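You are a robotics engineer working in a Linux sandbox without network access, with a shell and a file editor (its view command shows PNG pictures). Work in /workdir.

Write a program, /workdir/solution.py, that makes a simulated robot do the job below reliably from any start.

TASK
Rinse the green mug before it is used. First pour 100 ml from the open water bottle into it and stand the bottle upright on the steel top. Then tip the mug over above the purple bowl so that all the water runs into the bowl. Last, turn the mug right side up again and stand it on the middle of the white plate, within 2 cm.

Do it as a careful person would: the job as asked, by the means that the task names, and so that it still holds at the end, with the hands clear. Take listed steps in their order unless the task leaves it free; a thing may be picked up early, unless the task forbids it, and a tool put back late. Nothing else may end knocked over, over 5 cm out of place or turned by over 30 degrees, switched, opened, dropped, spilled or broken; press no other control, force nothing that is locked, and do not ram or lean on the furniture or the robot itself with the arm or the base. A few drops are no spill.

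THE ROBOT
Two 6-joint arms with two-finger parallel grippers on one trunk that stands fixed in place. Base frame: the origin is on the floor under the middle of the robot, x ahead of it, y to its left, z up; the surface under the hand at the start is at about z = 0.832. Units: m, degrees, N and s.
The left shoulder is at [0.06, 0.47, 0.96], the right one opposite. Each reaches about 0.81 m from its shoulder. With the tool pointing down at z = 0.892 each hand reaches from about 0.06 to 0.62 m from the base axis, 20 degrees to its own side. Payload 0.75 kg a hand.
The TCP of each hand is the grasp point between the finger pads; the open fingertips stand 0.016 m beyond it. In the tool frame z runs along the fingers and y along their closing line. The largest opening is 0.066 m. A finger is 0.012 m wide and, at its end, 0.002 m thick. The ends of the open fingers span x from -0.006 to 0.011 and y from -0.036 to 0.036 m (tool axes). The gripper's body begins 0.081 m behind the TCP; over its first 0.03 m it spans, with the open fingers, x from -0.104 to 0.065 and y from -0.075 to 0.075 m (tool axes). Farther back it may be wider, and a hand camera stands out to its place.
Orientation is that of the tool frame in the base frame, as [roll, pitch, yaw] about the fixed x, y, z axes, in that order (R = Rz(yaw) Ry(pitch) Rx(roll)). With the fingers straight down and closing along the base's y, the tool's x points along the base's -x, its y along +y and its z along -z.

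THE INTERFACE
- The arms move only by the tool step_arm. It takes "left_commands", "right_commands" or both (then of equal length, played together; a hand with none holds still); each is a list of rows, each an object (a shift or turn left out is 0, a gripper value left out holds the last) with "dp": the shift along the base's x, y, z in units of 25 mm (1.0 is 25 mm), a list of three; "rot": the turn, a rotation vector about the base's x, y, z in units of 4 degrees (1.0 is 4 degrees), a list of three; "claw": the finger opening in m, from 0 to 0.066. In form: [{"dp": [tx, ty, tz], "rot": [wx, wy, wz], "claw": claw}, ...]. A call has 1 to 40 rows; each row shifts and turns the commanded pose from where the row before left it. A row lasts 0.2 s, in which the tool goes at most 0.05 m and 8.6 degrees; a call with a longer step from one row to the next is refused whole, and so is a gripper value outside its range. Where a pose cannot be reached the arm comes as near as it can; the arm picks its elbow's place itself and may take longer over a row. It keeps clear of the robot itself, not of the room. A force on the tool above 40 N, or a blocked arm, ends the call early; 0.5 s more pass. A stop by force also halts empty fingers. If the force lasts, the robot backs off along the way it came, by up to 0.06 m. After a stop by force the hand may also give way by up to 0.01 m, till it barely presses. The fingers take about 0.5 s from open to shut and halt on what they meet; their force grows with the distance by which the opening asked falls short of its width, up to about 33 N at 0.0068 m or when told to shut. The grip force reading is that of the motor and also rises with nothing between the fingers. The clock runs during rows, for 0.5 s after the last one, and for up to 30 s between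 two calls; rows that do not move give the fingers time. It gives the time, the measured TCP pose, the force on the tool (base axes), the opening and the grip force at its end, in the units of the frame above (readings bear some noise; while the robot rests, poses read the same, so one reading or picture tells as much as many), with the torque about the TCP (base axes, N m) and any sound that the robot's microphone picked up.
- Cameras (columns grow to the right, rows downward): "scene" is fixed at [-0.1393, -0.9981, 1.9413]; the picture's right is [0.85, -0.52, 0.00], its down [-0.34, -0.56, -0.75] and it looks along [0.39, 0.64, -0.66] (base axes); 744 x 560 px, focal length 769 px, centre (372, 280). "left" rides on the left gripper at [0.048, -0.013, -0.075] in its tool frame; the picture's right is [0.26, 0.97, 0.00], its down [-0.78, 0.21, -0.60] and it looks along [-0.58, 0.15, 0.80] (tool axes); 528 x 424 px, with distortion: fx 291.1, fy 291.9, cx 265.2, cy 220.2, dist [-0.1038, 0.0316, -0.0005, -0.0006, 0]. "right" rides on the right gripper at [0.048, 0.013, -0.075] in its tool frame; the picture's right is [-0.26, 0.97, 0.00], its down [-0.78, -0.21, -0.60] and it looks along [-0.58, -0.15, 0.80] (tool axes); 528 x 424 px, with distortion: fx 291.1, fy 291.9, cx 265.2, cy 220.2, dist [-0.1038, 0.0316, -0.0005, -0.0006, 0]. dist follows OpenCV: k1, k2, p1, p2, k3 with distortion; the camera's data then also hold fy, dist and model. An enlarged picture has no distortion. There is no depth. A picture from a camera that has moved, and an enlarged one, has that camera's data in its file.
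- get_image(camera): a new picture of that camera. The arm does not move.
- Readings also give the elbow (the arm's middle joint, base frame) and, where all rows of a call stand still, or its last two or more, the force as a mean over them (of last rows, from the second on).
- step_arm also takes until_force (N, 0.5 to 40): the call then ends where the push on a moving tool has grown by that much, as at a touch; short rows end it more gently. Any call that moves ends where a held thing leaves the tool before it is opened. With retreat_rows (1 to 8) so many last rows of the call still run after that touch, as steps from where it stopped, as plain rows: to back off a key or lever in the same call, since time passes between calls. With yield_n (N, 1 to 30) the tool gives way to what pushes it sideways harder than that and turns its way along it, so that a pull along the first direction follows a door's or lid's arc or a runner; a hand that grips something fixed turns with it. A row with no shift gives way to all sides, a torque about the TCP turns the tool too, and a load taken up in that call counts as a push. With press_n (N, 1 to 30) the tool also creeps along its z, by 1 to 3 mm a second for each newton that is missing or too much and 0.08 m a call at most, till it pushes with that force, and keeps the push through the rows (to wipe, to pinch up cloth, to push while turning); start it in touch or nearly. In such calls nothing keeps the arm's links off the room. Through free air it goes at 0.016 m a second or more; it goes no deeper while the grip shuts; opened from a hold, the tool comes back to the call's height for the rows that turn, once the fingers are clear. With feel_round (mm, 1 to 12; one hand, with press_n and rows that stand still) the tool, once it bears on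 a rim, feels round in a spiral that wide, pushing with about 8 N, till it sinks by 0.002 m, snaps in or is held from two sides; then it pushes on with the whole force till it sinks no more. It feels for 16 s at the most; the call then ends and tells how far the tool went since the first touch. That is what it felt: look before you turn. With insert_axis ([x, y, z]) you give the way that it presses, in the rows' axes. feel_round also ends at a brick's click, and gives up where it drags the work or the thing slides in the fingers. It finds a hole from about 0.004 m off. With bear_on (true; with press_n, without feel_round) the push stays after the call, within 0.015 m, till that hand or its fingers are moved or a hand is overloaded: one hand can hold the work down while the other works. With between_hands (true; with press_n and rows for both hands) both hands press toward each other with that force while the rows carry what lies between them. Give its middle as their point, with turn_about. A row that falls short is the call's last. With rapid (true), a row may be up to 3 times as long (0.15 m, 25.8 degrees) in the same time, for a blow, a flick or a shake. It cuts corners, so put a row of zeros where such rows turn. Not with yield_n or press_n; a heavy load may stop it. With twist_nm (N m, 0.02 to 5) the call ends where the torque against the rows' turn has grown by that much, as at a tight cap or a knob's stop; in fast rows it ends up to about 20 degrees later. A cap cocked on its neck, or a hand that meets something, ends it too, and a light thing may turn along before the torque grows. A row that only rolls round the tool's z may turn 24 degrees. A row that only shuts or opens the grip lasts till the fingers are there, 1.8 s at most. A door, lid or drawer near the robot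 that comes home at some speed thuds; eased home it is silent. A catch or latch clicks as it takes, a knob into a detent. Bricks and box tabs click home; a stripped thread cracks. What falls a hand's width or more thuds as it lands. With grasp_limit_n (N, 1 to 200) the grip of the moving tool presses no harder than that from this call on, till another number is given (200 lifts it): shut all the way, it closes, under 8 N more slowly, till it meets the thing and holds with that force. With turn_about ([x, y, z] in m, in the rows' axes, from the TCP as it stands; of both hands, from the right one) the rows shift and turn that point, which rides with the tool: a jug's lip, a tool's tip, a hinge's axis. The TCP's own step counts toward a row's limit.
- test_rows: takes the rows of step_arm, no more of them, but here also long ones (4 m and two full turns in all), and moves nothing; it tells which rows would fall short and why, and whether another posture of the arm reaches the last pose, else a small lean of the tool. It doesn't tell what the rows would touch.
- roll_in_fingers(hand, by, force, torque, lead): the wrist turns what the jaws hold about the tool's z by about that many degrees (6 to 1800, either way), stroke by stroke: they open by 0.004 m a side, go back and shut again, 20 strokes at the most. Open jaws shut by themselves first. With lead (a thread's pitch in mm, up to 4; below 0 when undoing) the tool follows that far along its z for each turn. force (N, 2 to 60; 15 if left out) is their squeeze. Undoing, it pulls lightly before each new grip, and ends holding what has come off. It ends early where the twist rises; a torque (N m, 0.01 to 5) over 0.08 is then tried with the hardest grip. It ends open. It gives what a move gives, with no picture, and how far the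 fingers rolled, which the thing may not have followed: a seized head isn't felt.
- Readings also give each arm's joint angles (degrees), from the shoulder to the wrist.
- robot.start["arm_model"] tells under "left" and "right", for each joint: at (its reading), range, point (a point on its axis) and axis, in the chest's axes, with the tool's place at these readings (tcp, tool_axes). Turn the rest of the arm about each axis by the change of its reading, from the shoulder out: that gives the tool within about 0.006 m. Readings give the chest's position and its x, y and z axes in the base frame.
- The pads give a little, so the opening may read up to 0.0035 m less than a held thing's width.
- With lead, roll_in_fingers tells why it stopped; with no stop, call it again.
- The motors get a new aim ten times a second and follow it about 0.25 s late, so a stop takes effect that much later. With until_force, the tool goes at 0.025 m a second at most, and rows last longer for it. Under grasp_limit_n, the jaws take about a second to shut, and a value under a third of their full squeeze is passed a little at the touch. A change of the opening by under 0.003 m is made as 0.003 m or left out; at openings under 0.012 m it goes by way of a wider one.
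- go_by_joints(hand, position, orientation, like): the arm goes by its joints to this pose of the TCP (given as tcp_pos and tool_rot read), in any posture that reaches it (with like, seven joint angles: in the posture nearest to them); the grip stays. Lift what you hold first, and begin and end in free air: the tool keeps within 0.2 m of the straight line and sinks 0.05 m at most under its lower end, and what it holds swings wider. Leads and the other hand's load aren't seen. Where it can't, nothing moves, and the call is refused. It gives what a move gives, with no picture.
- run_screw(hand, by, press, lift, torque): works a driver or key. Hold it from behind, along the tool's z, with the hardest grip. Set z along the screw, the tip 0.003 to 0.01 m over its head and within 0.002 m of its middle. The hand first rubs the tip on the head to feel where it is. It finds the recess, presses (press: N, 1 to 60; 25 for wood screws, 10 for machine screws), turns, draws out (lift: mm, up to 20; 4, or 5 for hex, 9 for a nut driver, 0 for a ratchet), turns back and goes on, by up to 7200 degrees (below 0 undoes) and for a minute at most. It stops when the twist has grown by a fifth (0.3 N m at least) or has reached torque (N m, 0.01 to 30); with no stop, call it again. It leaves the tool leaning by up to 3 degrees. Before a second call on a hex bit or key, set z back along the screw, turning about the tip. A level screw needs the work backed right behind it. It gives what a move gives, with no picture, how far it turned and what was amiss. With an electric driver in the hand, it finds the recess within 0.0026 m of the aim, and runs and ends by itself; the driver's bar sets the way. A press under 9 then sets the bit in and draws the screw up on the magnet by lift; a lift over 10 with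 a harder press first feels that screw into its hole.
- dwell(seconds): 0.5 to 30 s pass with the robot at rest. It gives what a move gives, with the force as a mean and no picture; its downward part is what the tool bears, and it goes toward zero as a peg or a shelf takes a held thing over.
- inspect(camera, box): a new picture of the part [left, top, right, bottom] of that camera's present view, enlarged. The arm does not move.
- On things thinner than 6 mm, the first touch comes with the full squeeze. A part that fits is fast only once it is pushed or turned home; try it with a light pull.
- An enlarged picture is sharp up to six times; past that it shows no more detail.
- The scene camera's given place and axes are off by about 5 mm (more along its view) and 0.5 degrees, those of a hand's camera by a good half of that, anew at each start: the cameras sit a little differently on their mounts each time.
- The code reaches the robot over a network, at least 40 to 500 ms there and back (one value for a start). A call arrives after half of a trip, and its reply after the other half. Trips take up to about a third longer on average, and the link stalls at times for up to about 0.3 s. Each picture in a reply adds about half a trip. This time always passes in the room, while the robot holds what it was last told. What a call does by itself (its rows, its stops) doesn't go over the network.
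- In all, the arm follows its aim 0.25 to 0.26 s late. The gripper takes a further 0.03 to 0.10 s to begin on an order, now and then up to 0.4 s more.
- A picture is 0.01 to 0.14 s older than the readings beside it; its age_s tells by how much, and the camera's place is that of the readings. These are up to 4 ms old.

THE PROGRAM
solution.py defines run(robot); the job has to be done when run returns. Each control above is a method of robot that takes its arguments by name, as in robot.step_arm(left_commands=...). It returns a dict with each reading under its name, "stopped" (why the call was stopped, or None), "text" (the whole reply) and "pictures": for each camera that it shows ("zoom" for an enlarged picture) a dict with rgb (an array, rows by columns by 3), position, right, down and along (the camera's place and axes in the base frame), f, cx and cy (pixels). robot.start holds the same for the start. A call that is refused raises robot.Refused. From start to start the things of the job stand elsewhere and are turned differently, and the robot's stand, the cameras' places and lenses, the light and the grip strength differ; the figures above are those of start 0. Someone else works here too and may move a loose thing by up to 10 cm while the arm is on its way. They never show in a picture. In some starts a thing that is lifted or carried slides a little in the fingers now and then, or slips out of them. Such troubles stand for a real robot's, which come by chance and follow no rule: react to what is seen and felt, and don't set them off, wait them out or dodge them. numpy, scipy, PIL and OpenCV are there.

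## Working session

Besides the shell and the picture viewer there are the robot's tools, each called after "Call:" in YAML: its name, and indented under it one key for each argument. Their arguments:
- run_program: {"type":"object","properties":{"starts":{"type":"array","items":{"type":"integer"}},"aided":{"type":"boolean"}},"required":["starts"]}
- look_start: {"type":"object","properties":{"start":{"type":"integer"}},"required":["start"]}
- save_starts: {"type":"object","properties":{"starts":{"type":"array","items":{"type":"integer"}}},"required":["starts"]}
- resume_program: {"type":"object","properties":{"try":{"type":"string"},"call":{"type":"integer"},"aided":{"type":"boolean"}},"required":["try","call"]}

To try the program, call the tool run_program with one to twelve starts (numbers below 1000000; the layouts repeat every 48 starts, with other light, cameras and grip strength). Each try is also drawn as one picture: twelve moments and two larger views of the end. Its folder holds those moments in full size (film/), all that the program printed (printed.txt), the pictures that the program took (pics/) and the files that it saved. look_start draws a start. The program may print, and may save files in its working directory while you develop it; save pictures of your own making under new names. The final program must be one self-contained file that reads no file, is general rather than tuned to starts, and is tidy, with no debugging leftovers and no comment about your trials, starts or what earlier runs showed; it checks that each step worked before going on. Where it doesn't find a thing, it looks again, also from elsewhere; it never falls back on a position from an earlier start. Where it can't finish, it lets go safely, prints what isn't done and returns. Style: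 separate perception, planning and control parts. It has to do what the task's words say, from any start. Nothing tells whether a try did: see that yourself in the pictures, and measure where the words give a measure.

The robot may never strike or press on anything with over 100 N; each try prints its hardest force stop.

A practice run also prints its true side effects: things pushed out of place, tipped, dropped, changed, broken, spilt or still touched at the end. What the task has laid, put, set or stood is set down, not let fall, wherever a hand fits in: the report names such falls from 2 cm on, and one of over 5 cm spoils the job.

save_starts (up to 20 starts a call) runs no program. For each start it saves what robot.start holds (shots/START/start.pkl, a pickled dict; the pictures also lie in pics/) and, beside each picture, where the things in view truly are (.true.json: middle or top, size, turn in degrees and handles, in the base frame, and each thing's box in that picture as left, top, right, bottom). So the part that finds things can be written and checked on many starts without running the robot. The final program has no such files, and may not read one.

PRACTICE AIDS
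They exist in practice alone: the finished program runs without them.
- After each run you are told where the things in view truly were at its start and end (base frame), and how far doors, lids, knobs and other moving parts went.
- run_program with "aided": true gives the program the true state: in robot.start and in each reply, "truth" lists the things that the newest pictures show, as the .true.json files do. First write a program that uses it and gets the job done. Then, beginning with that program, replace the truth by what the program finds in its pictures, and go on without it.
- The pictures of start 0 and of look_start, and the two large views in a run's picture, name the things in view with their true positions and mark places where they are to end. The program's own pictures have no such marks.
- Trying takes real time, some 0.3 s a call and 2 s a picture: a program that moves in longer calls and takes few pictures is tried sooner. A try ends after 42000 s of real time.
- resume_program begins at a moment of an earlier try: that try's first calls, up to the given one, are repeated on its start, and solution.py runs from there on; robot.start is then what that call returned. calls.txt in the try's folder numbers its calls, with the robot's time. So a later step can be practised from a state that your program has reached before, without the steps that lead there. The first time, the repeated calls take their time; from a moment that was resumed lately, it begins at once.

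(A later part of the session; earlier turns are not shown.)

Call:
run_program:
  starts: [15,19,29,20,28,23]
  aided: true

```text
start 15: the program ran to its end; ended at 349 s after 246 calls; force stops 0; side effects: none; picture: runs/059_start15/film.png
truly, at the start (base frame, m): sparkling water bottle middle [0.3, -0.323, 0.938], turned 135.0 degrees; mug middle [0.298, 0.231, 0.879], turned -90.0 degrees; steel draining top top [0.54, -0.01, 0.832], turned -90.0 degrees; purple mixing bowl middle [0.692, 0.181, 0.879], turned 26.0 degrees; dinner plate middle [0.37, 0.004, 0.844], turned -90.0 degrees; lid middle [0.48, -0.25, 0.838], turned -90.0 degrees
truly, at the end (base frame, m): sparkling water bottle middle [0.3, -0.323, 0.938], turned 135.0 degrees; mug middle [0.225, 0.242, 0.884], turned -170.0 degrees; steel draining top top [0.54, -0.01, 0.832], turned -90.0 degrees; purple mixing bowl middle [0.692, 0.181, 0.879], turned 26.0 degrees; dinner plate middle [0.37, 0.004, 0.844], turned -90.0 degrees; lid middle [0.48, -0.25, 0.838], turned -90.0 degrees
@@ took -139 96 0.0051 [-14.  -1.   7.]
@@ 0.044 200.0 g14:0/0(w5.1) L17:1/2 r20:2/2(w4.8) r23:2/2 m26:2/1 m30:2/2 m33:1/1 u37:4/2
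@@ took -125 96 0.0044 [-13.   0.   6.]
@@ 0.044 13.0 g60:0/0(w4.4) L63:41/12(w4.8) far
@@ took -119 96 0.0051 [-14.   0.   6.]
@@ 0.056 200.0 g85:0/0(w5.1) L88:1/1 r90:2/1 r94:2/1 m97:1/1 m100:3/3(w4.8) m104:2/3 u108:3/3
@@ took -114 96 0.0054 [-13.   0.   6.]
@@ 0.056 13.0 g131:0/2(w5.4) L134:2/3(w5.1) r137:2/3 r140:2/3 m143:1/2 m147:2/2 m150:1/2 u154:2/2
@@ took -100 96 0.0037 [-13.   2.   6.]
@@ 0.044 200.0 g177:0/0(w3.7) L179:1/1(w3.4) r182:1/1 r185:1/1 m189:24/5(w3.7) m192:24/6 m196:24/6 u200:24/5
@@ took -90 96 0.0054 [-13.   1.   5.]
@@ 0.044 13.0 g223:0/0(w5.4) L226:1/1 r229:1/1 r232:1/1 m235:1/1 m239:1/1 m242:1/1 u246:1/1
@@ took -81 96 0.0044 [-12.   1.   5.]
@@ 0.056 200.0 g270:0/6(w4.4) L272:1/4(w4.1) r275:1/4 r278:1/4 m282:1/5 m285:1/5 m289:1/5 u293:1/5
@@ took -72 96 0.0054 [-12.   2.   5.]
@@ 0.056 13.0 g316:0/3(w5.4) L319:2/3(w5.1) r322:2/3 r325:2/3 m328:1/2 m331:2/2 m335:2/0(w4.1) u339:9/2(w3.7)

start 19: the program ran to its end; ended at 294 s after 222 calls; force stops 0; side effects: none; picture: runs/059_start19/film.png
truly, at the start (base frame, m): sparkling water bottle middle [0.348, -0.319, 0.938], turned -78.0 degrees; mug middle [0.355, 0.234, 0.879], turned -90.0 degrees; steel draining top top [0.54, -0.06, 0.832], turned -90.0 degrees; purple mixing bowl middle [0.678, 0.133, 0.879], turned 124.0 degrees; dinner plate middle [0.37, -0.048, 0.844], turned -90.0 degrees; lid middle [0.48, -0.3, 0.838], turned -90.0 degrees
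truly, at the end (base frame, m): sparkling water bottle middle [0.348, -0.319, 0.938], turned -78.0 degrees; mug middle [0.294, 0.262, 0.879], turned -29.0 degrees; steel draining top top [0.54, -0.06, 0.832], turned -90.0 degrees; purple mixing bowl middle [0.678, 0.133, 0.879], turned 124.0 degrees; dinner plate middle [0.37, -0.048, 0.844], turned -90.0 degrees; lid middle [0.48, -0.3, 0.838], turned -90.0 degrees
@@ took -133 96 0.005 [5. 7. 4.]
@@ 0.044 200.0 g10:0/0(w5.0) L12:2/2 r15:3/3 r18:3/3 m21:2/2 m24:2/2 m28:2/2 u31:5/3(w4.8)
@@ the mug is not where it was
@@ took -160 96 0.0048 [7. 6. 3.]
@@ 0.056 200.0 g58:0/0(w4.8) L60:1/2 r63:2/2 r66:2/2 m69:1/1 m72:0/2 m76:1/1 u79:1/2
@@ took -171 96 0.0045 [7. 6. 3.]
@@ 0.056 13.0 g100:0/1(w4.5) L102:1/4(w3.9) r104:1/4 r107:1/4 m110:0/3 m114:-0/3 m117:1/3 u120:0/3
@@ took -175 96 0.0045 [7. 6. 3.]
@@ 0.044 200.0 g139:0/2(w4.5) L141:1/1 r144:2/1 r147:2/1 m150:2/4(w4.2) m153:3/4 m156:3/4 u160:2/4
@@ took -178 96 0.005 [7. 6. 3.]
@@ 0.044 13.0 g181:0/0(w5.0) L183:2/2 r186:2/2 r188:2/2 m192:1/2 m195:1/1 m198:1/2 u202:1/1
@@ took 175 96 0.005 [8. 5. 3.]
@@ 0.056 200.0 g220:0/1(w5.0) L223:1/2 r225:1/2 r228:1/2 m231:1/2 m234:-0/1 m238:1/2 u241:1/2
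@@ took 163 96 0.0045 [8. 6. 3.]
@@ 0.056 13.0 g263:0/2(w4.5) L265:2/4(w4.2) r268:2/4 r271:2/4 m274:1/3 m277:0/4 m280:1/4 u284:2/4

start 29: the program ran to its end; ended at 243 s after 191 calls; force stops 0; side effects: none; picture: runs/059_start29/film.png
truly, at the start (base frame, m): sparkling water bottle middle [0.444, -0.314, 0.938], turned 10.0 degrees; mug middle [0.33, 0.266, 0.879], turned -90.0 degrees; steel draining top top [0.59, -0.01, 0.832], turned -90.0 degrees; purple mixing bowl middle [0.711, 0.212, 0.879], turned -13.0 degrees; dinner plate middle [0.372, -0.049, 0.844], turned 104.0 degrees; lid middle [0.53, -0.25, 0.838], turned -90.0 degrees
truly, at the end (base frame, m): sparkling water bottle middle [0.444, -0.314, 0.938], turned 10.0 degrees; mug middle [0.342, 0.298, 0.879], turned -39.0 degrees; steel draining top top [0.59, -0.01, 0.832], turned -90.0 degrees; purple mixing bowl middle [0.711, 0.212, 0.879], turned -13.0 degrees; dinner plate middle [0.372, -0.049, 0.844], turned 104.0 degrees; lid middle [0.53, -0.25, 0.838], turned -90.0 degrees
@@ took -131 96 0.0038 [13.  9.  5.]
@@ 0.044 200.0 g14:0/0(w3.8) L16:48/13(w9.8) far
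@@ took -142 96 0.0042 [13.  9.  5.]
@@ 0.044 13.0 g38:0/0(w4.2)  in row 7 (left hand): the held thing left the too
@@ took -152 96 0.0053 [ 8. 15.  7.]
@@ 0.056 200.0 g64:0/6(w5.3) L66:2/10(w4.9) r69:3/10 r72:3/10 m75:2/9 m79:2/9 m82:3/9 u86:2/8
@@ the mug is not where it was
@@ took -147 96 0.0046 [12.  9.  5.]
@@ 0.044 200.0 g116:0/0(w4.6) L118:2/3 r121:2/3 r124:2/3 m127:2/2 m130:1/2 m134:2/2 u138:2/3(w3.8)
@@ took -156 96 0.0053 [12.  8.  5.]
@@ 0.044 13.0 g161:0/0(w5.3) L163:3/4 r166:4/4 r169:4/4 m172:2/3 m176:2/3 m179:2/4 u183:3/3
@@ took -166 96 0.0035 [12.  9.  5.]
@@ 0.056 200.0 g204:0/0(w3.5) L206:-1/2 r209:0/2 r212:0/2 m216:1/1 m219:1/3 m222:7/4 u226:17/4
@@ the mug is not where it was

start 20: the program ran to its end; ended at 280 s after 213 calls; force stops 0; side effects: none; picture: runs/059_start20/film.png
truly, at the start (base frame, m): sparkling water bottle middle [0.383, -0.164, 0.938], turned -142.0 degrees; mug middle [0.418, 0.364, 0.879], turned -90.0 degrees; steel draining top top [0.54, 0.09, 0.832], turned -90.0 degrees; purple mixing bowl middle [0.745, 0.303, 0.879], turned -178.0 degrees; dinner plate middle [0.434, 0.087, 0.844], turned -104.0 degrees; tap spout middle [0.733, -0.569, 1.132], turned to 0.0 degrees (shut 0.0, open -50.0)
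truly, at the end (base frame, m): sparkling water bottle middle [0.383, -0.164, 0.938], turned -142.0 degrees; mug middle [0.338, 0.361, 0.879], turned -56.0 degrees; steel draining top top [0.54, 0.09, 0.832], turned -90.0 degrees; purple mixing bowl middle [0.745, 0.303, 0.879], turned -178.0 degrees; dinner plate middle [0.434, 0.087, 0.844], turned -104.0 degrees; tap spout middle [0.733, -0.569, 1.132], turned to 0.0 degrees (shut 0.0, open -50.0)
truly, parts that move: tap spout turns from 0 (shut) to -50 (open) degrees: 0 at the start, 0 to 0 on the way, 0 at the end
@@ took -110 96 0.0044 [-4.  4.  4.]
@@ 0.044 200.0 g10:0/0(w4.4) L12:17/4(w4.0) r15:17/4 r17:17/4 m20:17/4 m24:16/3 m26:17/4 u30:21/3(w3.6)
@@ the mug is not where it was
@@ took -130 96 0.0052 [-4.  5.  4.]
@@ 0.056 200.0 g55:0/1(w5.2) L57:1/2 r60:1/2 r62:1/2 m66:1/1(w5.0) m69:0/1 m72:1/1 u75:1/1
@@ took -133 96 0.0056 [-4.  4.  4.]
@@ 0.056 13.0 g95:0/0(w5.6) L97:2/3 r99:2/3 r102:2/3 m105:3/3 m108:2/3 m111:2/3 u115:2/2
@@ took -138 96 0.0046 [-4.  4.  4.]
@@ 0.044 200.0 g133:0/0(w4.6) L135:2/3(w4.4) r138:2/3 r141:2/3 m144:2/2 m147:2/2 m150:1/2 u153:6/4(w3.6)
@@ took -148 96 0.004 [-3.  4.  4.]
@@ 0.044 13.0 g173:0/0(w4.0) L175:2/2 r177:2/2 r180:2/2 m183:5/4(w3.6) m186:4/4 m189:9/4 u193:10/4
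@@ took -147 96 0.0038 [-3.  4.  4.]
@@ 0.056 200.0 g211:0/1(w3.8) L214:1/2(w3.6) r216:1/2 r219:1/2 m222:7/4 m225:6/4 m228:7/4 u231:13/4
@@ took -148 96 0.004 [-3.  4.  5.]
@@ 0.056 13.0 g251:0/0(w4.0) L253:2/1 r255:1/1 r258:1/1 m261:1/1 m264:1/2(w3.8) m267:1/3 u270:1/2

start 28: the program ran to its end; ended at 365 s after 228 calls; force stops 0; side effects: none; picture: runs/059_start28/film.png
truly, at the start (base frame, m): sparkling water bottle middle [0.361, -0.284, 0.938], turned -175.0 degrees; mug middle [0.277, 0.322, 0.879], turned -90.0 degrees; steel draining top top [0.54, -0.01, 0.832], turned -90.0 degrees; purple mixing bowl middle [0.648, 0.245, 0.879], turned -81.0 degrees; dinner plate middle [0.321, 0.078, 0.844], turned -1.0 degrees; lid middle [0.48, -0.25, 0.838], turned -90.0 degrees
truly, at the end (base frame, m): sparkling water bottle middle [0.361, -0.284, 0.938], turned -175.0 degrees; mug middle [0.356, 0.323, 0.879], turned -120.0 degrees; steel draining top top [0.54, -0.01, 0.832], turned -90.0 degrees; purple mixing bowl middle [0.648, 0.245, 0.879], turned -81.0 degrees; dinner plate middle [0.321, 0.078, 0.844], turned -1.0 degrees; lid middle [0.48, -0.25, 0.838], turned -90.0 degrees
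@@ took -127 96 0.0036 [ -6. -10.   7.]
@@ 0.044 200.0 g17:0/0(w3.6) L20:1/1 r23:1/1 r26:1/1 m30:0/1 m34:1/0 m38:2/0 u42:8/3
@@ took -122 96 0.0042 [-7. -9.  7.]
@@ 0.044 13.0 g72:0/1(w4.2) L75:1/4(w3.9) r78:2/4 r82:2/4 m86:10/3(w3.6) m89:9/3 m93:9/3 u98:10/3
@@ took -119 96 0.0047 [-6. -8.  7.]
@@ 0.056 200.0 g123:0/0(w4.7) L126:2/2 r130:3/2 r133:3/2 m137:2/1 m141:2/2 m145:2/1 u149:3/3(w3.6)
@@ the mug is not where it was
@@ took -111 96 0.0052 [-4. -8.  7.]
@@ 0.044 200.0 g186:0/0(w5.2) L189:3/2(w4.9) r192:3/2 r196:3/2  in row 6 (left hand): the held thing left the too
@@ took -105 96 0.0039 [-2. -9.  7.]
@@ 0.044 13.0 g223:0/0(w3.9) L226:18/4(w3.6) r229:18/4 r232:18/4 m236:18/2 m240:18/3 m244:17/3 u248:18/2
@@ took -92 96 0.0047 [-3. -8.  7.]
@@ 0.056 200.0 g274:0/0(w4.7) L277:0/1 r281:0/1 r284:0/1 m288:-0/0 m292:1/0 m296:0/0 u300:1/3(w3.9)
@@ took -92 96 0.0052 [-3. -8.  7.]
@@ 0.056 13.0 g327:0/0(w5.2) L330:2/2 r334:2/2 r337:2/2 m341:2/1 m345:2/1 m349:2/2 u353:2/1

start 23: the program ran to its end; ended at 292 s after 224 calls; force stops 0; side effects: none; picture: runs/059_start23/film.png
truly, at the start (base frame, m): sparkling water bottle middle [0.361, -0.216, 0.938], turned 123.0 degrees; mug middle [0.316, 0.223, 0.879], turned -90.0 degrees; steel draining top top [0.54, -0.01, 0.832], turned -90.0 degrees; purple mixing bowl middle [0.729, 0.172, 0.879], turned -22.0 degrees; dinner plate middle [0.37, 0.007, 0.844], turned -90.0 degrees; lid middle [0.48, -0.25, 0.838], turned -90.0 degrees
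truly, at the end (base frame, m): sparkling water bottle middle [0.361, -0.216, 0.938], turned 123.0 degrees; mug middle [0.356, 0.228, 0.879], turned -123.0 degrees; steel draining top top [0.54, -0.01, 0.832], turned -90.0 degrees; purple mixing bowl middle [0.729, 0.172, 0.879], turned -22.0 degrees; dinner plate middle [0.37, 0.007, 0.844], turned -90.0 degrees; lid middle [0.48, -0.25, 0.838], turned -90.0 degrees
@@ took -138 96 0.0049 [-9. -2.  5.]
@@ 0.044 200.0 g12:0/0(w4.9) L14:2/2 r17:2/2 r20:2/2 m23:1/1 m26:0/1 m29:1/1 u33:1/1
@@ took -133 96 0.0041 [-10.  -2.   5.]
@@ 0.044 13.0 g56:0/0(w4.1) L58:0/1 r60:1/1 r63:1/1 m66:-0/1 m69:0/0 m72:2/2(w3.9) u76:3/4(w3.8)
@@ took -125 96 0.0036 [-9. -1.  5.]
@@ 0.056 200.0 g94:0/0(w3.6) L96:1/2 r99:2/2 r102:2/2 m105:0/1 m108:1/1 m111:1/0 u114:1/0
@@ the mug is not where it was
@@ took -112 96 0.005 [-8. -2.  5.]
@@ 0.044 200.0 g140:0/0(w5.0) L142:1/2 r145:1/2 r148:1/2 m151:1/1 m154:1/1 m157:1/1 u160:3/1(w4.6)
@@ took -104 96 0.0038 [-8. -2.  4.]
@@ 0.044 13.0 g182:0/0(w3.8) L184:1/1 r187:1/1 r190:1/2 m193:1/0 m196:1/1 m199:1/0 u203:0/0
@@ took -100 96 0.0038 [-7. -3.  4.]
@@ 0.056 200.0 g220:0/0(w3.8) L223:1/1 r225:1/1 r228:1/1 m231:-0/0 m234:-1/0 m238:-0/0 u241:0/0
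@@ took -99 96 0.0041 [-7. -2.  4.]
@@ 0.056 13.0 g263:0/0(w4.1) L265:0/2 r267:0/2 r270:0/2 m273:0/1 m276:0/1 m280:0/1 u283:-1/1
```

```bash
cd /workdir; ls; wc -l src/*.py; ls dev; ls runs | tail -30
```

```text
dev
pics
runs
shots
solution.py
src
start0
  119 src/a_head.py
  160 src/c_view.py
  153 src/d_shapes.py
  203 src/e_find.py
  192 src/f_kin.py
  347 src/g_plan.py
  194 src/h_arm.py
  114 src/i_work.py
  301 src/j_hands.py
  143 src/k_pour.py
   78 src/l_job.py
 2004 total
base.py
build.py
dbg.py
e1.py
e10.py
e2.py
e3.py
e4.py
e5.py
e6.py
e7.py
e8.py
e9.py
ed.py
lib0.py
lint.py
m1.png
m1.py
m2.png
m2.py
m3.py
mont.py
p1.py
p10.py
p11.py
p12.py
p13.py
p14.py
p2.py
p3.py
p4.py
p5.py
p6.py
p7.py
p8.py
p9.py
pours.sh
res.py
src_025
src_032
src_045
src_057
summ.py
t1.py
t10.py
t2.py
t3.py
t4.py
t5.py
t6.py
t7.py
t9.py
tools.py
051_start18
052_start15
053_start18
054_start15
055_start15
056_start16
057_start15
057_start19
057_start20
057_start21
057_start22
057_start23
057_start24
057_start25
057_start26
057_start27
057_start28
057_start29
058_start15
058_start19
058_start21
058_start23
058_start28
058_start29
059_start15
059_start19
059_start20
059_start23
059_start28
059_start29
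```

```bash
cd /workdir; cat src/a_head.py src/c_view.py src/d_shapes.py
```

```text
"""Rinse the green mug: pour 100 ml from the bottle into it, empty it into the purple
bowl and stand it on the middle of the white plate.

The file has four parts: geometry and models, perception, planning, and control.
Lengths are in metres and angles in degrees, in the robot's base frame.
"""
from collections import namedtuple
from functools import cached_property, partial

import cv2
import numpy as np
from scipy.spatial.transform import Rotation

# ======================================================================================
# Geometry and models
# ======================================================================================

UP = np.array([0.0, 0.0, 1.0])
TOP_Z = 0.832                                    # height of the steel top


def unit(v):
    return v / np.linalg.norm(v, axis=-1, keepdims=True)


def heading(azimuth):
    """Level unit vector(s) at this azimuth."""
    a = np.radians(azimuth)
    return np.stack([np.cos(a), np.sin(a), np.zeros_like(a)], axis=-1)


def azimuth_of(v):
    return float(np.degrees(np.arctan2(v[1], v[0])))


def wrap(angle):
    return (angle + 180.0) % 360.0 - 180.0


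def level_distance(a, b):
    return float(np.hypot(a[0] - b[0], a[1] - b[1]))


def from_rotvec(vector):
    return cv2.Rodrigues(np.radians(np.asarray(vector, float)))[0]


def to_rotvec(matrix):
    return Rotation.from_matrix(matrix).as_rotvec(degrees=True)


def rot_y(angle):
    c, s = np.cos(np.radians(angle)), np.sin(np.radians(angle))
    return np.array([[c, 0.0, s], [0.0, 1.0, 0.0], [-s, 0.0, c]])


def rot_z(angle):
    c, s = np.cos(np.radians(angle)), np.sin(np.radians(angle))
    return np.array([[c, -s, 0.0], [s, c, 0.0], [0.0, 0.0, 1.0]])


class Pose:
    """A rigid placement: rotation matrix R and position p."""

    def __init__(self, R=np.eye(3), p=(0.0, 0.0, 0.0)):
        self.R, self.p = np.asarray(R, float), np.asarray(p, float)

    def __matmul__(self, other):
        return Pose(self.R @ other.R, self.R @ other.p + self.p)

    def __call__(self, points):
        return np.asarray(points, float) @ self.R.T + self.p

    def inverse(self):
        return Pose(self.R.T, -self.R.T @ self.p)

    def shifted(self, shift):
        return Pose(self.R, self.p + shift)

    def turned(self, rotvec, pivot):
        turn = from_rotvec(rotvec)
        return Pose(turn @ self.R, pivot + turn @ (self.p - pivot))

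    def toward(self, other, share):
        turn = from_rotvec(share * to_rotvec(other.R @ self.R.T))
        return Pose(turn @ self.R, self.p + share * (other.p - self.p))

    def gap(self, other):
        """Distance and angle to another pose."""
        return np.linalg.norm(other.p - self.p), np.linalg.norm(to_rotvec(other.R @ self.R.T))

    @property
    def axis(self):
        return self.R[:, 2]

    @property
    def tilt(self):
        return float(np.degrees(np.arccos(np.clip(self.R[2, 2], -1.0, 1.0))))

    @property
    def yaw(self):
        return azimuth_of(self.R[:, 0])


def standing(place, yaw=0.0, z=TOP_Z):
    """Pose of a thing that stands upright; a thing's origin is the middle of its foot."""
    return Pose(rot_z(yaw), [place[0], place[1], z])


def circle(radius, height, angles):
    return radius * heading(np.asarray(angles, float)) + height * UP


def euler_of(R):
    """Roll, pitch and yaw, also where the tool's x is upright."""
    pitch = np.degrees(np.arctan2(-R[2, 0], np.hypot(R[0, 0], R[1, 0])))
    yaw = azimuth_of(R[:, 0])
    rest = (rot_z(yaw) @ rot_y(pitch)).T @ R
    return [float(np.degrees(np.arctan2(rest[2, 1], rest[1, 1]))), float(pitch), yaw]

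# ======================================================================================
# Perception: pictures and edge fitting
# ======================================================================================

class View:
    """One picture with its camera, and the colour maps that the finders use."""

    def __init__(self, picture, correction=Pose(), hidden=()):
        self.rgb = np.asarray(picture["rgb"], np.float32)
        axes = np.column_stack([picture["right"], picture["down"], picture["along"]])
        self.camera = correction @ Pose(Rotation.from_matrix(axes).as_matrix(), picture["position"])
        self.focal = np.array([picture["f"], picture.get("fy", picture["f"])], float)
        self.centre = np.array([picture["cx"], picture["cy"]], float)
        self.distortion = picture.get("dist")
        self.size = np.array(self.rgb.shape[1::-1])
        self.hidden = hidden                     # point sets whose hulls block the sight

    def project(self, points):
        local = (np.asarray(points, float) - self.camera.p) @ self.camera.R
        xy = local[..., :2] / np.maximum(local[..., 2:], 1e-3)
        if self.distortion is not None:
            k1, k2, p1, p2, _ = self.distortion
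            x, y = xy[..., 0], xy[..., 1]
            r2 = np.minimum(x * x + y * y, 2.0)
            tangential = np.stack([2 * p1 * x * y + p2 * (r2 + 2 * x * x),
                                   2 * p2 * x * y + p1 * (r2 + 2 * y * y)], axis=-1)
            xy = xy * (1 + k1 * r2 + k2 * r2 * r2)[..., None] + np.clip(tangential, -0.01, 0.01)
        return self.centre + self.focal * xy

    def pixels_per_metre(self, point):
        return self.focal[0] / max((point - self.camera.p) @ self.camera.axis, 0.02)

    def sample(self, image, uv):
        """Values of a map at picture places of any array shape."""
        flat = np.clip(uv, -10, 2000).reshape(-1, 2).astype(np.float32) - 0.5
        padded = np.pad(flat, ((0, -len(flat) % 512), (0, 0))).reshape(-1, 512, 2)
        values = cv2.remap(image, padded, None, cv2.INTER_LINEAR, borderMode=cv2.BORDER_REPLICATE)
        return values.reshape(-1, *image.shape[2:])[:len(flat)].reshape(*uv.shape[:-1], *image.shape[2:])

    def shows(self, uv):
        return self.sample(self.free, uv) > 0.5

    @cached_property
    def free(self):
        """1 where the picture shows the room, 0 at its border and behind the robot."""
        free = np.zeros(self.rgb.shape[:2], np.float32)
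        free[2:-2, 2:-2] = 1.0
        for points in self.hidden:
            ahead = points[(points - self.camera.p) @ self.camera.axis > 0.005]
            if len(ahead) >= 3:
                hull = cv2.convexHull(np.clip(self.project(ahead), -9000, 9000).astype(np.int32))
                cv2.fillConvexPoly(free, hull, 0.0)
        return free

    @cached_property
    def smooth(self):
        return cv2.GaussianBlur(self.rgb, (0, 0), 0.8)

    @cached_property
    def log(self):
        return np.log(self.smooth + 10.0)

    @cached_property
    def light(self):
        return self.log.mean(axis=2)

    @cached_property
    def dark(self):
        return -self.light

    @cached_property
    def pale(self):
        return self.mixed(self.smooth, 0.5, 0.0, 0.5)

    @cached_property
    def green(self):
        return self.mixed(self.log, -0.5, 1.0, -0.5)

    @cached_property
    def green_nearby(self):
        return cv2.dilate(self.green, cv2.getStructuringElement(cv2.MORPH_ELLIPSE, (9, 9)))

    @cached_property
    def green_paint(self):
        return self.mixed(self.smooth, -0.5, 1.0, -0.5)

    @cached_property
    def blue(self):
        return self.mixed(self.log, -1.0, 0.0, 1.0)

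    @cached_property
    def purple(self):
        return np.clip(np.minimum(self.mixed(self.log, 0.0, -1.0, 1.0), self.mixed(self.log, 2.0, -2.0, 0.0)), -0.1, 0.35)

    @cached_property
    def yellow(self):
        return np.minimum(self.mixed(self.log, 0.0, 1.0, -1.0), self.mixed(self.log, 1.0, 0.0, -1.0))

    @cached_property
    def yellow_paint(self):
        return np.minimum(self.mixed(self.smooth, 0.0, 1.0, -1.0), self.mixed(self.smooth, 1.0, 0.0, -1.0))

    @staticmethod
    def mixed(image, *weights):
        return image @ np.array(weights, np.float32)


Edge = namedtuple("Edge", "points outward image strength in_sight", defaults=[True])
Edge.__doc__ = """Model points on an edge, points just outside it, the map in which the value falls
on the way out, the fall that counts as a full edge, and which of the points can be seen."""

Fit = namedtuple("Fit", "value support spread")
Fit.__doc__ = """A fitted value, the share of the expected edge that was found on it, and the
standard deviations of the fitted parameters."""


def edge_offsets(view, edge, reach):
    """For each point of an edge: its place, the normal, the offset to the best fall, its weight."""
    uv = view.project(edge.points)
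    along = np.gradient(uv, axis=0)
    normal = unit(np.stack([along[:, 1], -along[:, 0]], axis=1) + 1e-9)
    normal *= np.where(np.sum(normal * (view.project(edge.outward) - uv), axis=1) < 0, -1.0, 1.0)[:, None]
    steps = np.arange(-np.ceil(reach) - 2, np.ceil(reach) + 2.1, 0.5)
    profile = view.sample(edge.image, uv[:, None] + steps[:, None] * normal[:, None])
    fall = (profile[:, :-6] - profile[:, 6:]) / edge.strength
    steps = steps[3:-3]
    best = np.argmax((np.minimum(fall, 1.0) + 0.2 * fall)[:, 1:-1] * (1 - 0.3 * (steps[1:-1] / steps[-1]) ** 2), axis=1) + 1
    before, peak, after = (fall[np.arange(len(uv)), best + k] for k in (-1, 0, 1))
    offset = steps[best] + 0.5 * np.clip(0.5 * (before - after) / np.minimum(before - 2 * peak + after, -1e-6), -1, 1)
    seen = view.shows(uv) & view.shows(uv + offset[:, None] * normal) & edge.in_sight
    return uv, normal, offset, np.clip(1.5 * peak - 0.5, 0.0, 1.0) * seen, seen


def fit_edges(view, edges_at, start, sigma, reaches, noise=0.6):
    """Adjust parameters until the edges `edges_at(parameters)` lie on those of the picture.

    `sigma` tells how far each parameter may be from `start`, `reaches` how many pixels are
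    searched in each round.
    """
    start, sigma = np.asarray(start, float), np.asarray(sigma, float)
    x = start.copy()

    def places(parameters):
        return view.project(np.concatenate([edge.points for edge in edges_at(parameters)]))

    for reach in reaches:
        found = [edge_offsets(view, edge, reach) for edge in edges_at(x)]
        uv, normal, offset, weight, seen = (np.concatenate(part) for part in zip(*found))
        jacobian = np.stack([np.sum((places(x + 0.01 * step) - uv) * normal, axis=1) / 0.01
                             for step in np.diag(sigma)], axis=1)
        change = np.zeros(len(x))
        for width in np.geomspace(max(reach, 1.5), max(0.25 * reach, 1.2), 6):
            trust = weight / (1 + ((offset - jacobian @ change) / width) ** 2) ** 2 / (4 * noise ** 2)
            information = jacobian.T @ (jacobian * trust[:, None]) + np.eye(len(x))
            change = np.linalg.solve(information, jacobian.T @ (trust * offset) - (x - start) / sigma)
        x = x + change * sigma
    on_edge = weight * (np.abs(offset - jacobian @ change) < 3 * noise)
    support = on_edge.sum() / max(seen.sum(), 0.35 * len(seen))
    return Fit(x, float(support), sigma * np.sqrt(np.diag(np.linalg.inv(information))))


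# ======================================================================================
# Perception: what the things look like
# ======================================================================================

Contrast = namedtuple("Contrast", "inner outer image strength")
Contrast.__doc__ = """Pairs of points, with x towards the camera, between which a map falls by about
`strength`; without outer points the fall is taken to the picture's median. A thing has a set of
contrasts for each way it can look; they tell roughly where it is, and its edges tell exactly."""


def round_edge(pose, radius, height, angles, image, strength, outward=(0.001, 0.0)):
    return Edge(pose(circle(radius, height, angles)),
                pose(circle(radius + outward[0], height + outward[1], angles)), image, strength)


class Mug:
    """Green mug with a white inside; its handle lies along its x."""
    name, radius, height, grid, view_radius = "mug", 0.039, 0.095, (0.005, 0.005, 0.015), 0.062
    least_support = 0.55
    foot_radius = 0.037
    white_rim = (0.0376, 0.0935)                 # radius and height at which white turns green
    handle = np.array([[0.045, 0, 0.079], [0.052, 0, 0.0805], [0.059, 0, 0.079], [0.065, 0, 0.074],
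                       [0.069, 0, 0.067], [0.071, 0, 0.058]])       # upper part of its middle line
    handle_width, handle_depth = 0.015, 0.010
    middle = 0.009                               # from the axis, halfway to the middle of body and handle
    inner_radii, floor_height = (0.034, 0.0355), 0.0065        # inside, at the foot and at the rim

    @classmethod
    def inner_radius(cls, height):
        return np.interp(height, [0.0, cls.height], cls.inner_radii)

    @classmethod
    def millilitres(cls, level):
        return 1e6 * np.pi * cls.inner_radius(level / 2) ** 2 * max(level - cls.floor_height, 0.0)

    @classmethod
    def contrasts(cls):
        front, around = np.linspace(-75, 75, 9), np.arange(0.0, 360.0, 30.0)
        wall = np.concatenate([circle(0.0388, height, front) for height in (0.09, 0.075)])
        flanks = np.array([[0.0, side, height] for height in (0.05, 0.065, 0.08) for side in (-1, 1)])
        from_aside = [Contrast(wall, None, "green", 0.4),
                      Contrast(wall, circle(0.026, 0.095, np.tile(front, 2)), "green", 0.4),
                      Contrast(flanks * [1, 0.033, 1] + [0.02, 0, 0], flanks * [1, 0.049, 1], "green", 0.3),
                      Contrast(circle(0.032, 0.095, around), circle(0.039, 0.085, 0 * around), "pale", 40.0)]
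        from_above = [Contrast(circle(0.0385, 0.093, around), circle(radius, 0.093, around), "green_nearby", 0.15)
                      for radius in (0.028, 0.05)]
        return [from_aside, from_above]

    @classmethod
    def edges(cls, view, pose):
        eye = pose.inverse()(view.camera.p)
        edges = [round_edge(pose, *cls.white_rim, np.arange(0.0, 360.0, 4.0), view.pale, 30.0)]
        flare = (cls.radius - cls.foot_radius) / cls.height
        heights = np.linspace(0.012, 0.088, 20)[:, None]
        grazing = (cls.foot_radius + eye[2] * flare) / np.hypot(eye[0], eye[1])
        for side in (-1, 1):
            angle = azimuth_of(eye) + side * np.degrees(np.arccos(min(grazing, 1.0)))
            wall = (cls.foot_radius + flare * heights) * heading(angle) + heights * UP
            edges.append(Edge(pose(wall), pose(wall + 0.001 * heading(angle)), view.green_paint, 10.0,
                              grazing < 0.6))
        return edges

    @classmethod
    def handle_edges(cls, view, pose):
        """The handle's two flanks and its outer end, as they show from above."""
        line = np.concatenate([np.linspace(a, b, 3, endpoint=False) for a, b in zip(cls.handle, cls.handle[1:])])
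        edges = [Edge(pose(line + [0, side * cls.handle_width / 2, 0]), pose(line + [0, side * cls.handle_width, 0]),
                      view.green, 0.15) for side in (-1, 1)]
        rays = (cls.handle - pose.inverse()(view.camera.p)) * [1, 0, 1]
        last = np.argmax(np.arctan2(rays[:, 0], -rays[:, 2]))
        outward = unit(np.cross(rays[last], [0, 1, 0]))
        end = cls.handle[last] + cls.handle_depth / 2 * outward + np.linspace([0, -0.002, 0], [0, 0.002, 0], 12)
        return edges + [Edge(pose(end), pose(end + 0.001 * outward), view.green, 0.15)]


class Bowl:
    name, radius, height, grid, view_radius = "bowl", 0.108, 0.095, (0.008, 0.008, 0.015), 0.135
    least_support = 0.45

    @classmethod
    def contrasts(cls):
        far, near = np.linspace(80, 280, 16), np.linspace(-60, 60, 6)
        return [[Contrast(circle(0.098, 0.095, far), circle(0.118, 0.095, far), "purple", 0.3),
                 Contrast(circle(0.085, 0.095, near), None, "purple", 0.3)]]

    @classmethod
    def edges(cls, view, pose):
        """The rim, wherever the outer wall does not show beside it."""
        eye, around = pose.inverse()(view.camera.p) - cls.height * UP, np.arange(0.0, 360.0, 3.0)
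        rim = round_edge(pose, cls.radius, cls.height - 0.002, around, view.purple, 0.2)
        return [rim._replace(in_sight=heading(around) @ eye - cls.radius < 0.4 * eye[2])]


class Plate:
    name, radius, height, grid, view_radius = "plate", 0.134, 0.025, (0.008, 0.008, 0.015), 0.16
    least_support = 0.38
    well_height = 0.009

    @classmethod
    def contrasts(cls):
        around = np.arange(0.0, 360.0, 15.0)
        return [[Contrast(circle(0.125, 0.024, around), circle(0.143, 0.025, around), "light", 0.3),
                 Contrast(circle(0.08, 0.012, around[::2]), None, "light", 0.3)]]

    @classmethod
    def edges(cls, view, pose):
        return [round_edge(pose, cls.radius, cls.height - 0.002, np.arange(0.0, 360.0, 3.0), view.smooth[..., 2].copy(), 25.0)]


class Lid:
    name, radius, height, grid = "lid", 0.016, 0.013, 0.004

    @classmethod
    def contrasts(cls):
        around = np.arange(0.0, 360.0, 45.0)
        return [[Contrast(circle(0.003, 0.013, around), None, "yellow", 0.8),
                 Contrast(circle(0.011, 0.013, around), circle(0.028, 0.008, around), "yellow", 0.8)]]


class Bottle:
    """Clear bottle, known by the yellow ring round its neck."""
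    name, radius, height, grid, view_radius = "bottle", 0.032, 0.213, (0.003, 0.003, 0.015), 0.045
    least_support = 0.55
    ring_radius, ring_heights = 0.0155, (0.1972, 0.2008)
    ring = 0.199 * UP
    mouth_radius = 0.012

    @classmethod
    def contrasts(cls):
        near = np.linspace(-120, 120, 12)
        ring = circle(0.0145, 0.199, near)
        return [[Contrast(ring, None, "yellow", 0.5),
                 Contrast(ring, circle(0.022, 0.193, near), "yellow", 0.4),
                 Contrast(ring, circle(0.004, 0.207, near), "yellow", 0.4)]]

    @classmethod
    def edges(cls, view, pose):
        eye = pose.inverse()(view.camera.p) - cls.ring
        towards, distance = azimuth_of(eye), np.hypot(eye[0], eye[1])
        low, high = cls.ring_heights
        steep, far = bool(eye[2] > 0.55 * distance), np.linspace(92, 130, 8)
        from_above = [round_edge(pose, cls.ring_radius, height, towards + angles, view.yellow_paint, 25.0)
                      for height, angles in ((low, np.linspace(-88, 88, 30)), (high, far), (high, -far))]
        from_aside = [round_edge(pose, cls.ring_radius, height, towards + np.linspace(-62, 62, 18), view.yellow, 0.3, (0.0, way))
                      for height, way in ((low, -0.001), (high, 0.001))]
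        for side in (-1, 1):
            outward = heading(towards + side * np.degrees(np.arccos(min(cls.ring_radius / distance, 1.0))))
            end = cls.ring_radius * outward + np.linspace(low + 0.001, high - 0.0006, 14)[:, None] * UP
            from_aside.append(Edge(pose(end), pose(end + 0.001 * outward), view.yellow, 0.3))
        return ([edge._replace(in_sight=steep) for edge in from_above]
                + [edge._replace(in_sight=not steep) for edge in from_aside])
```

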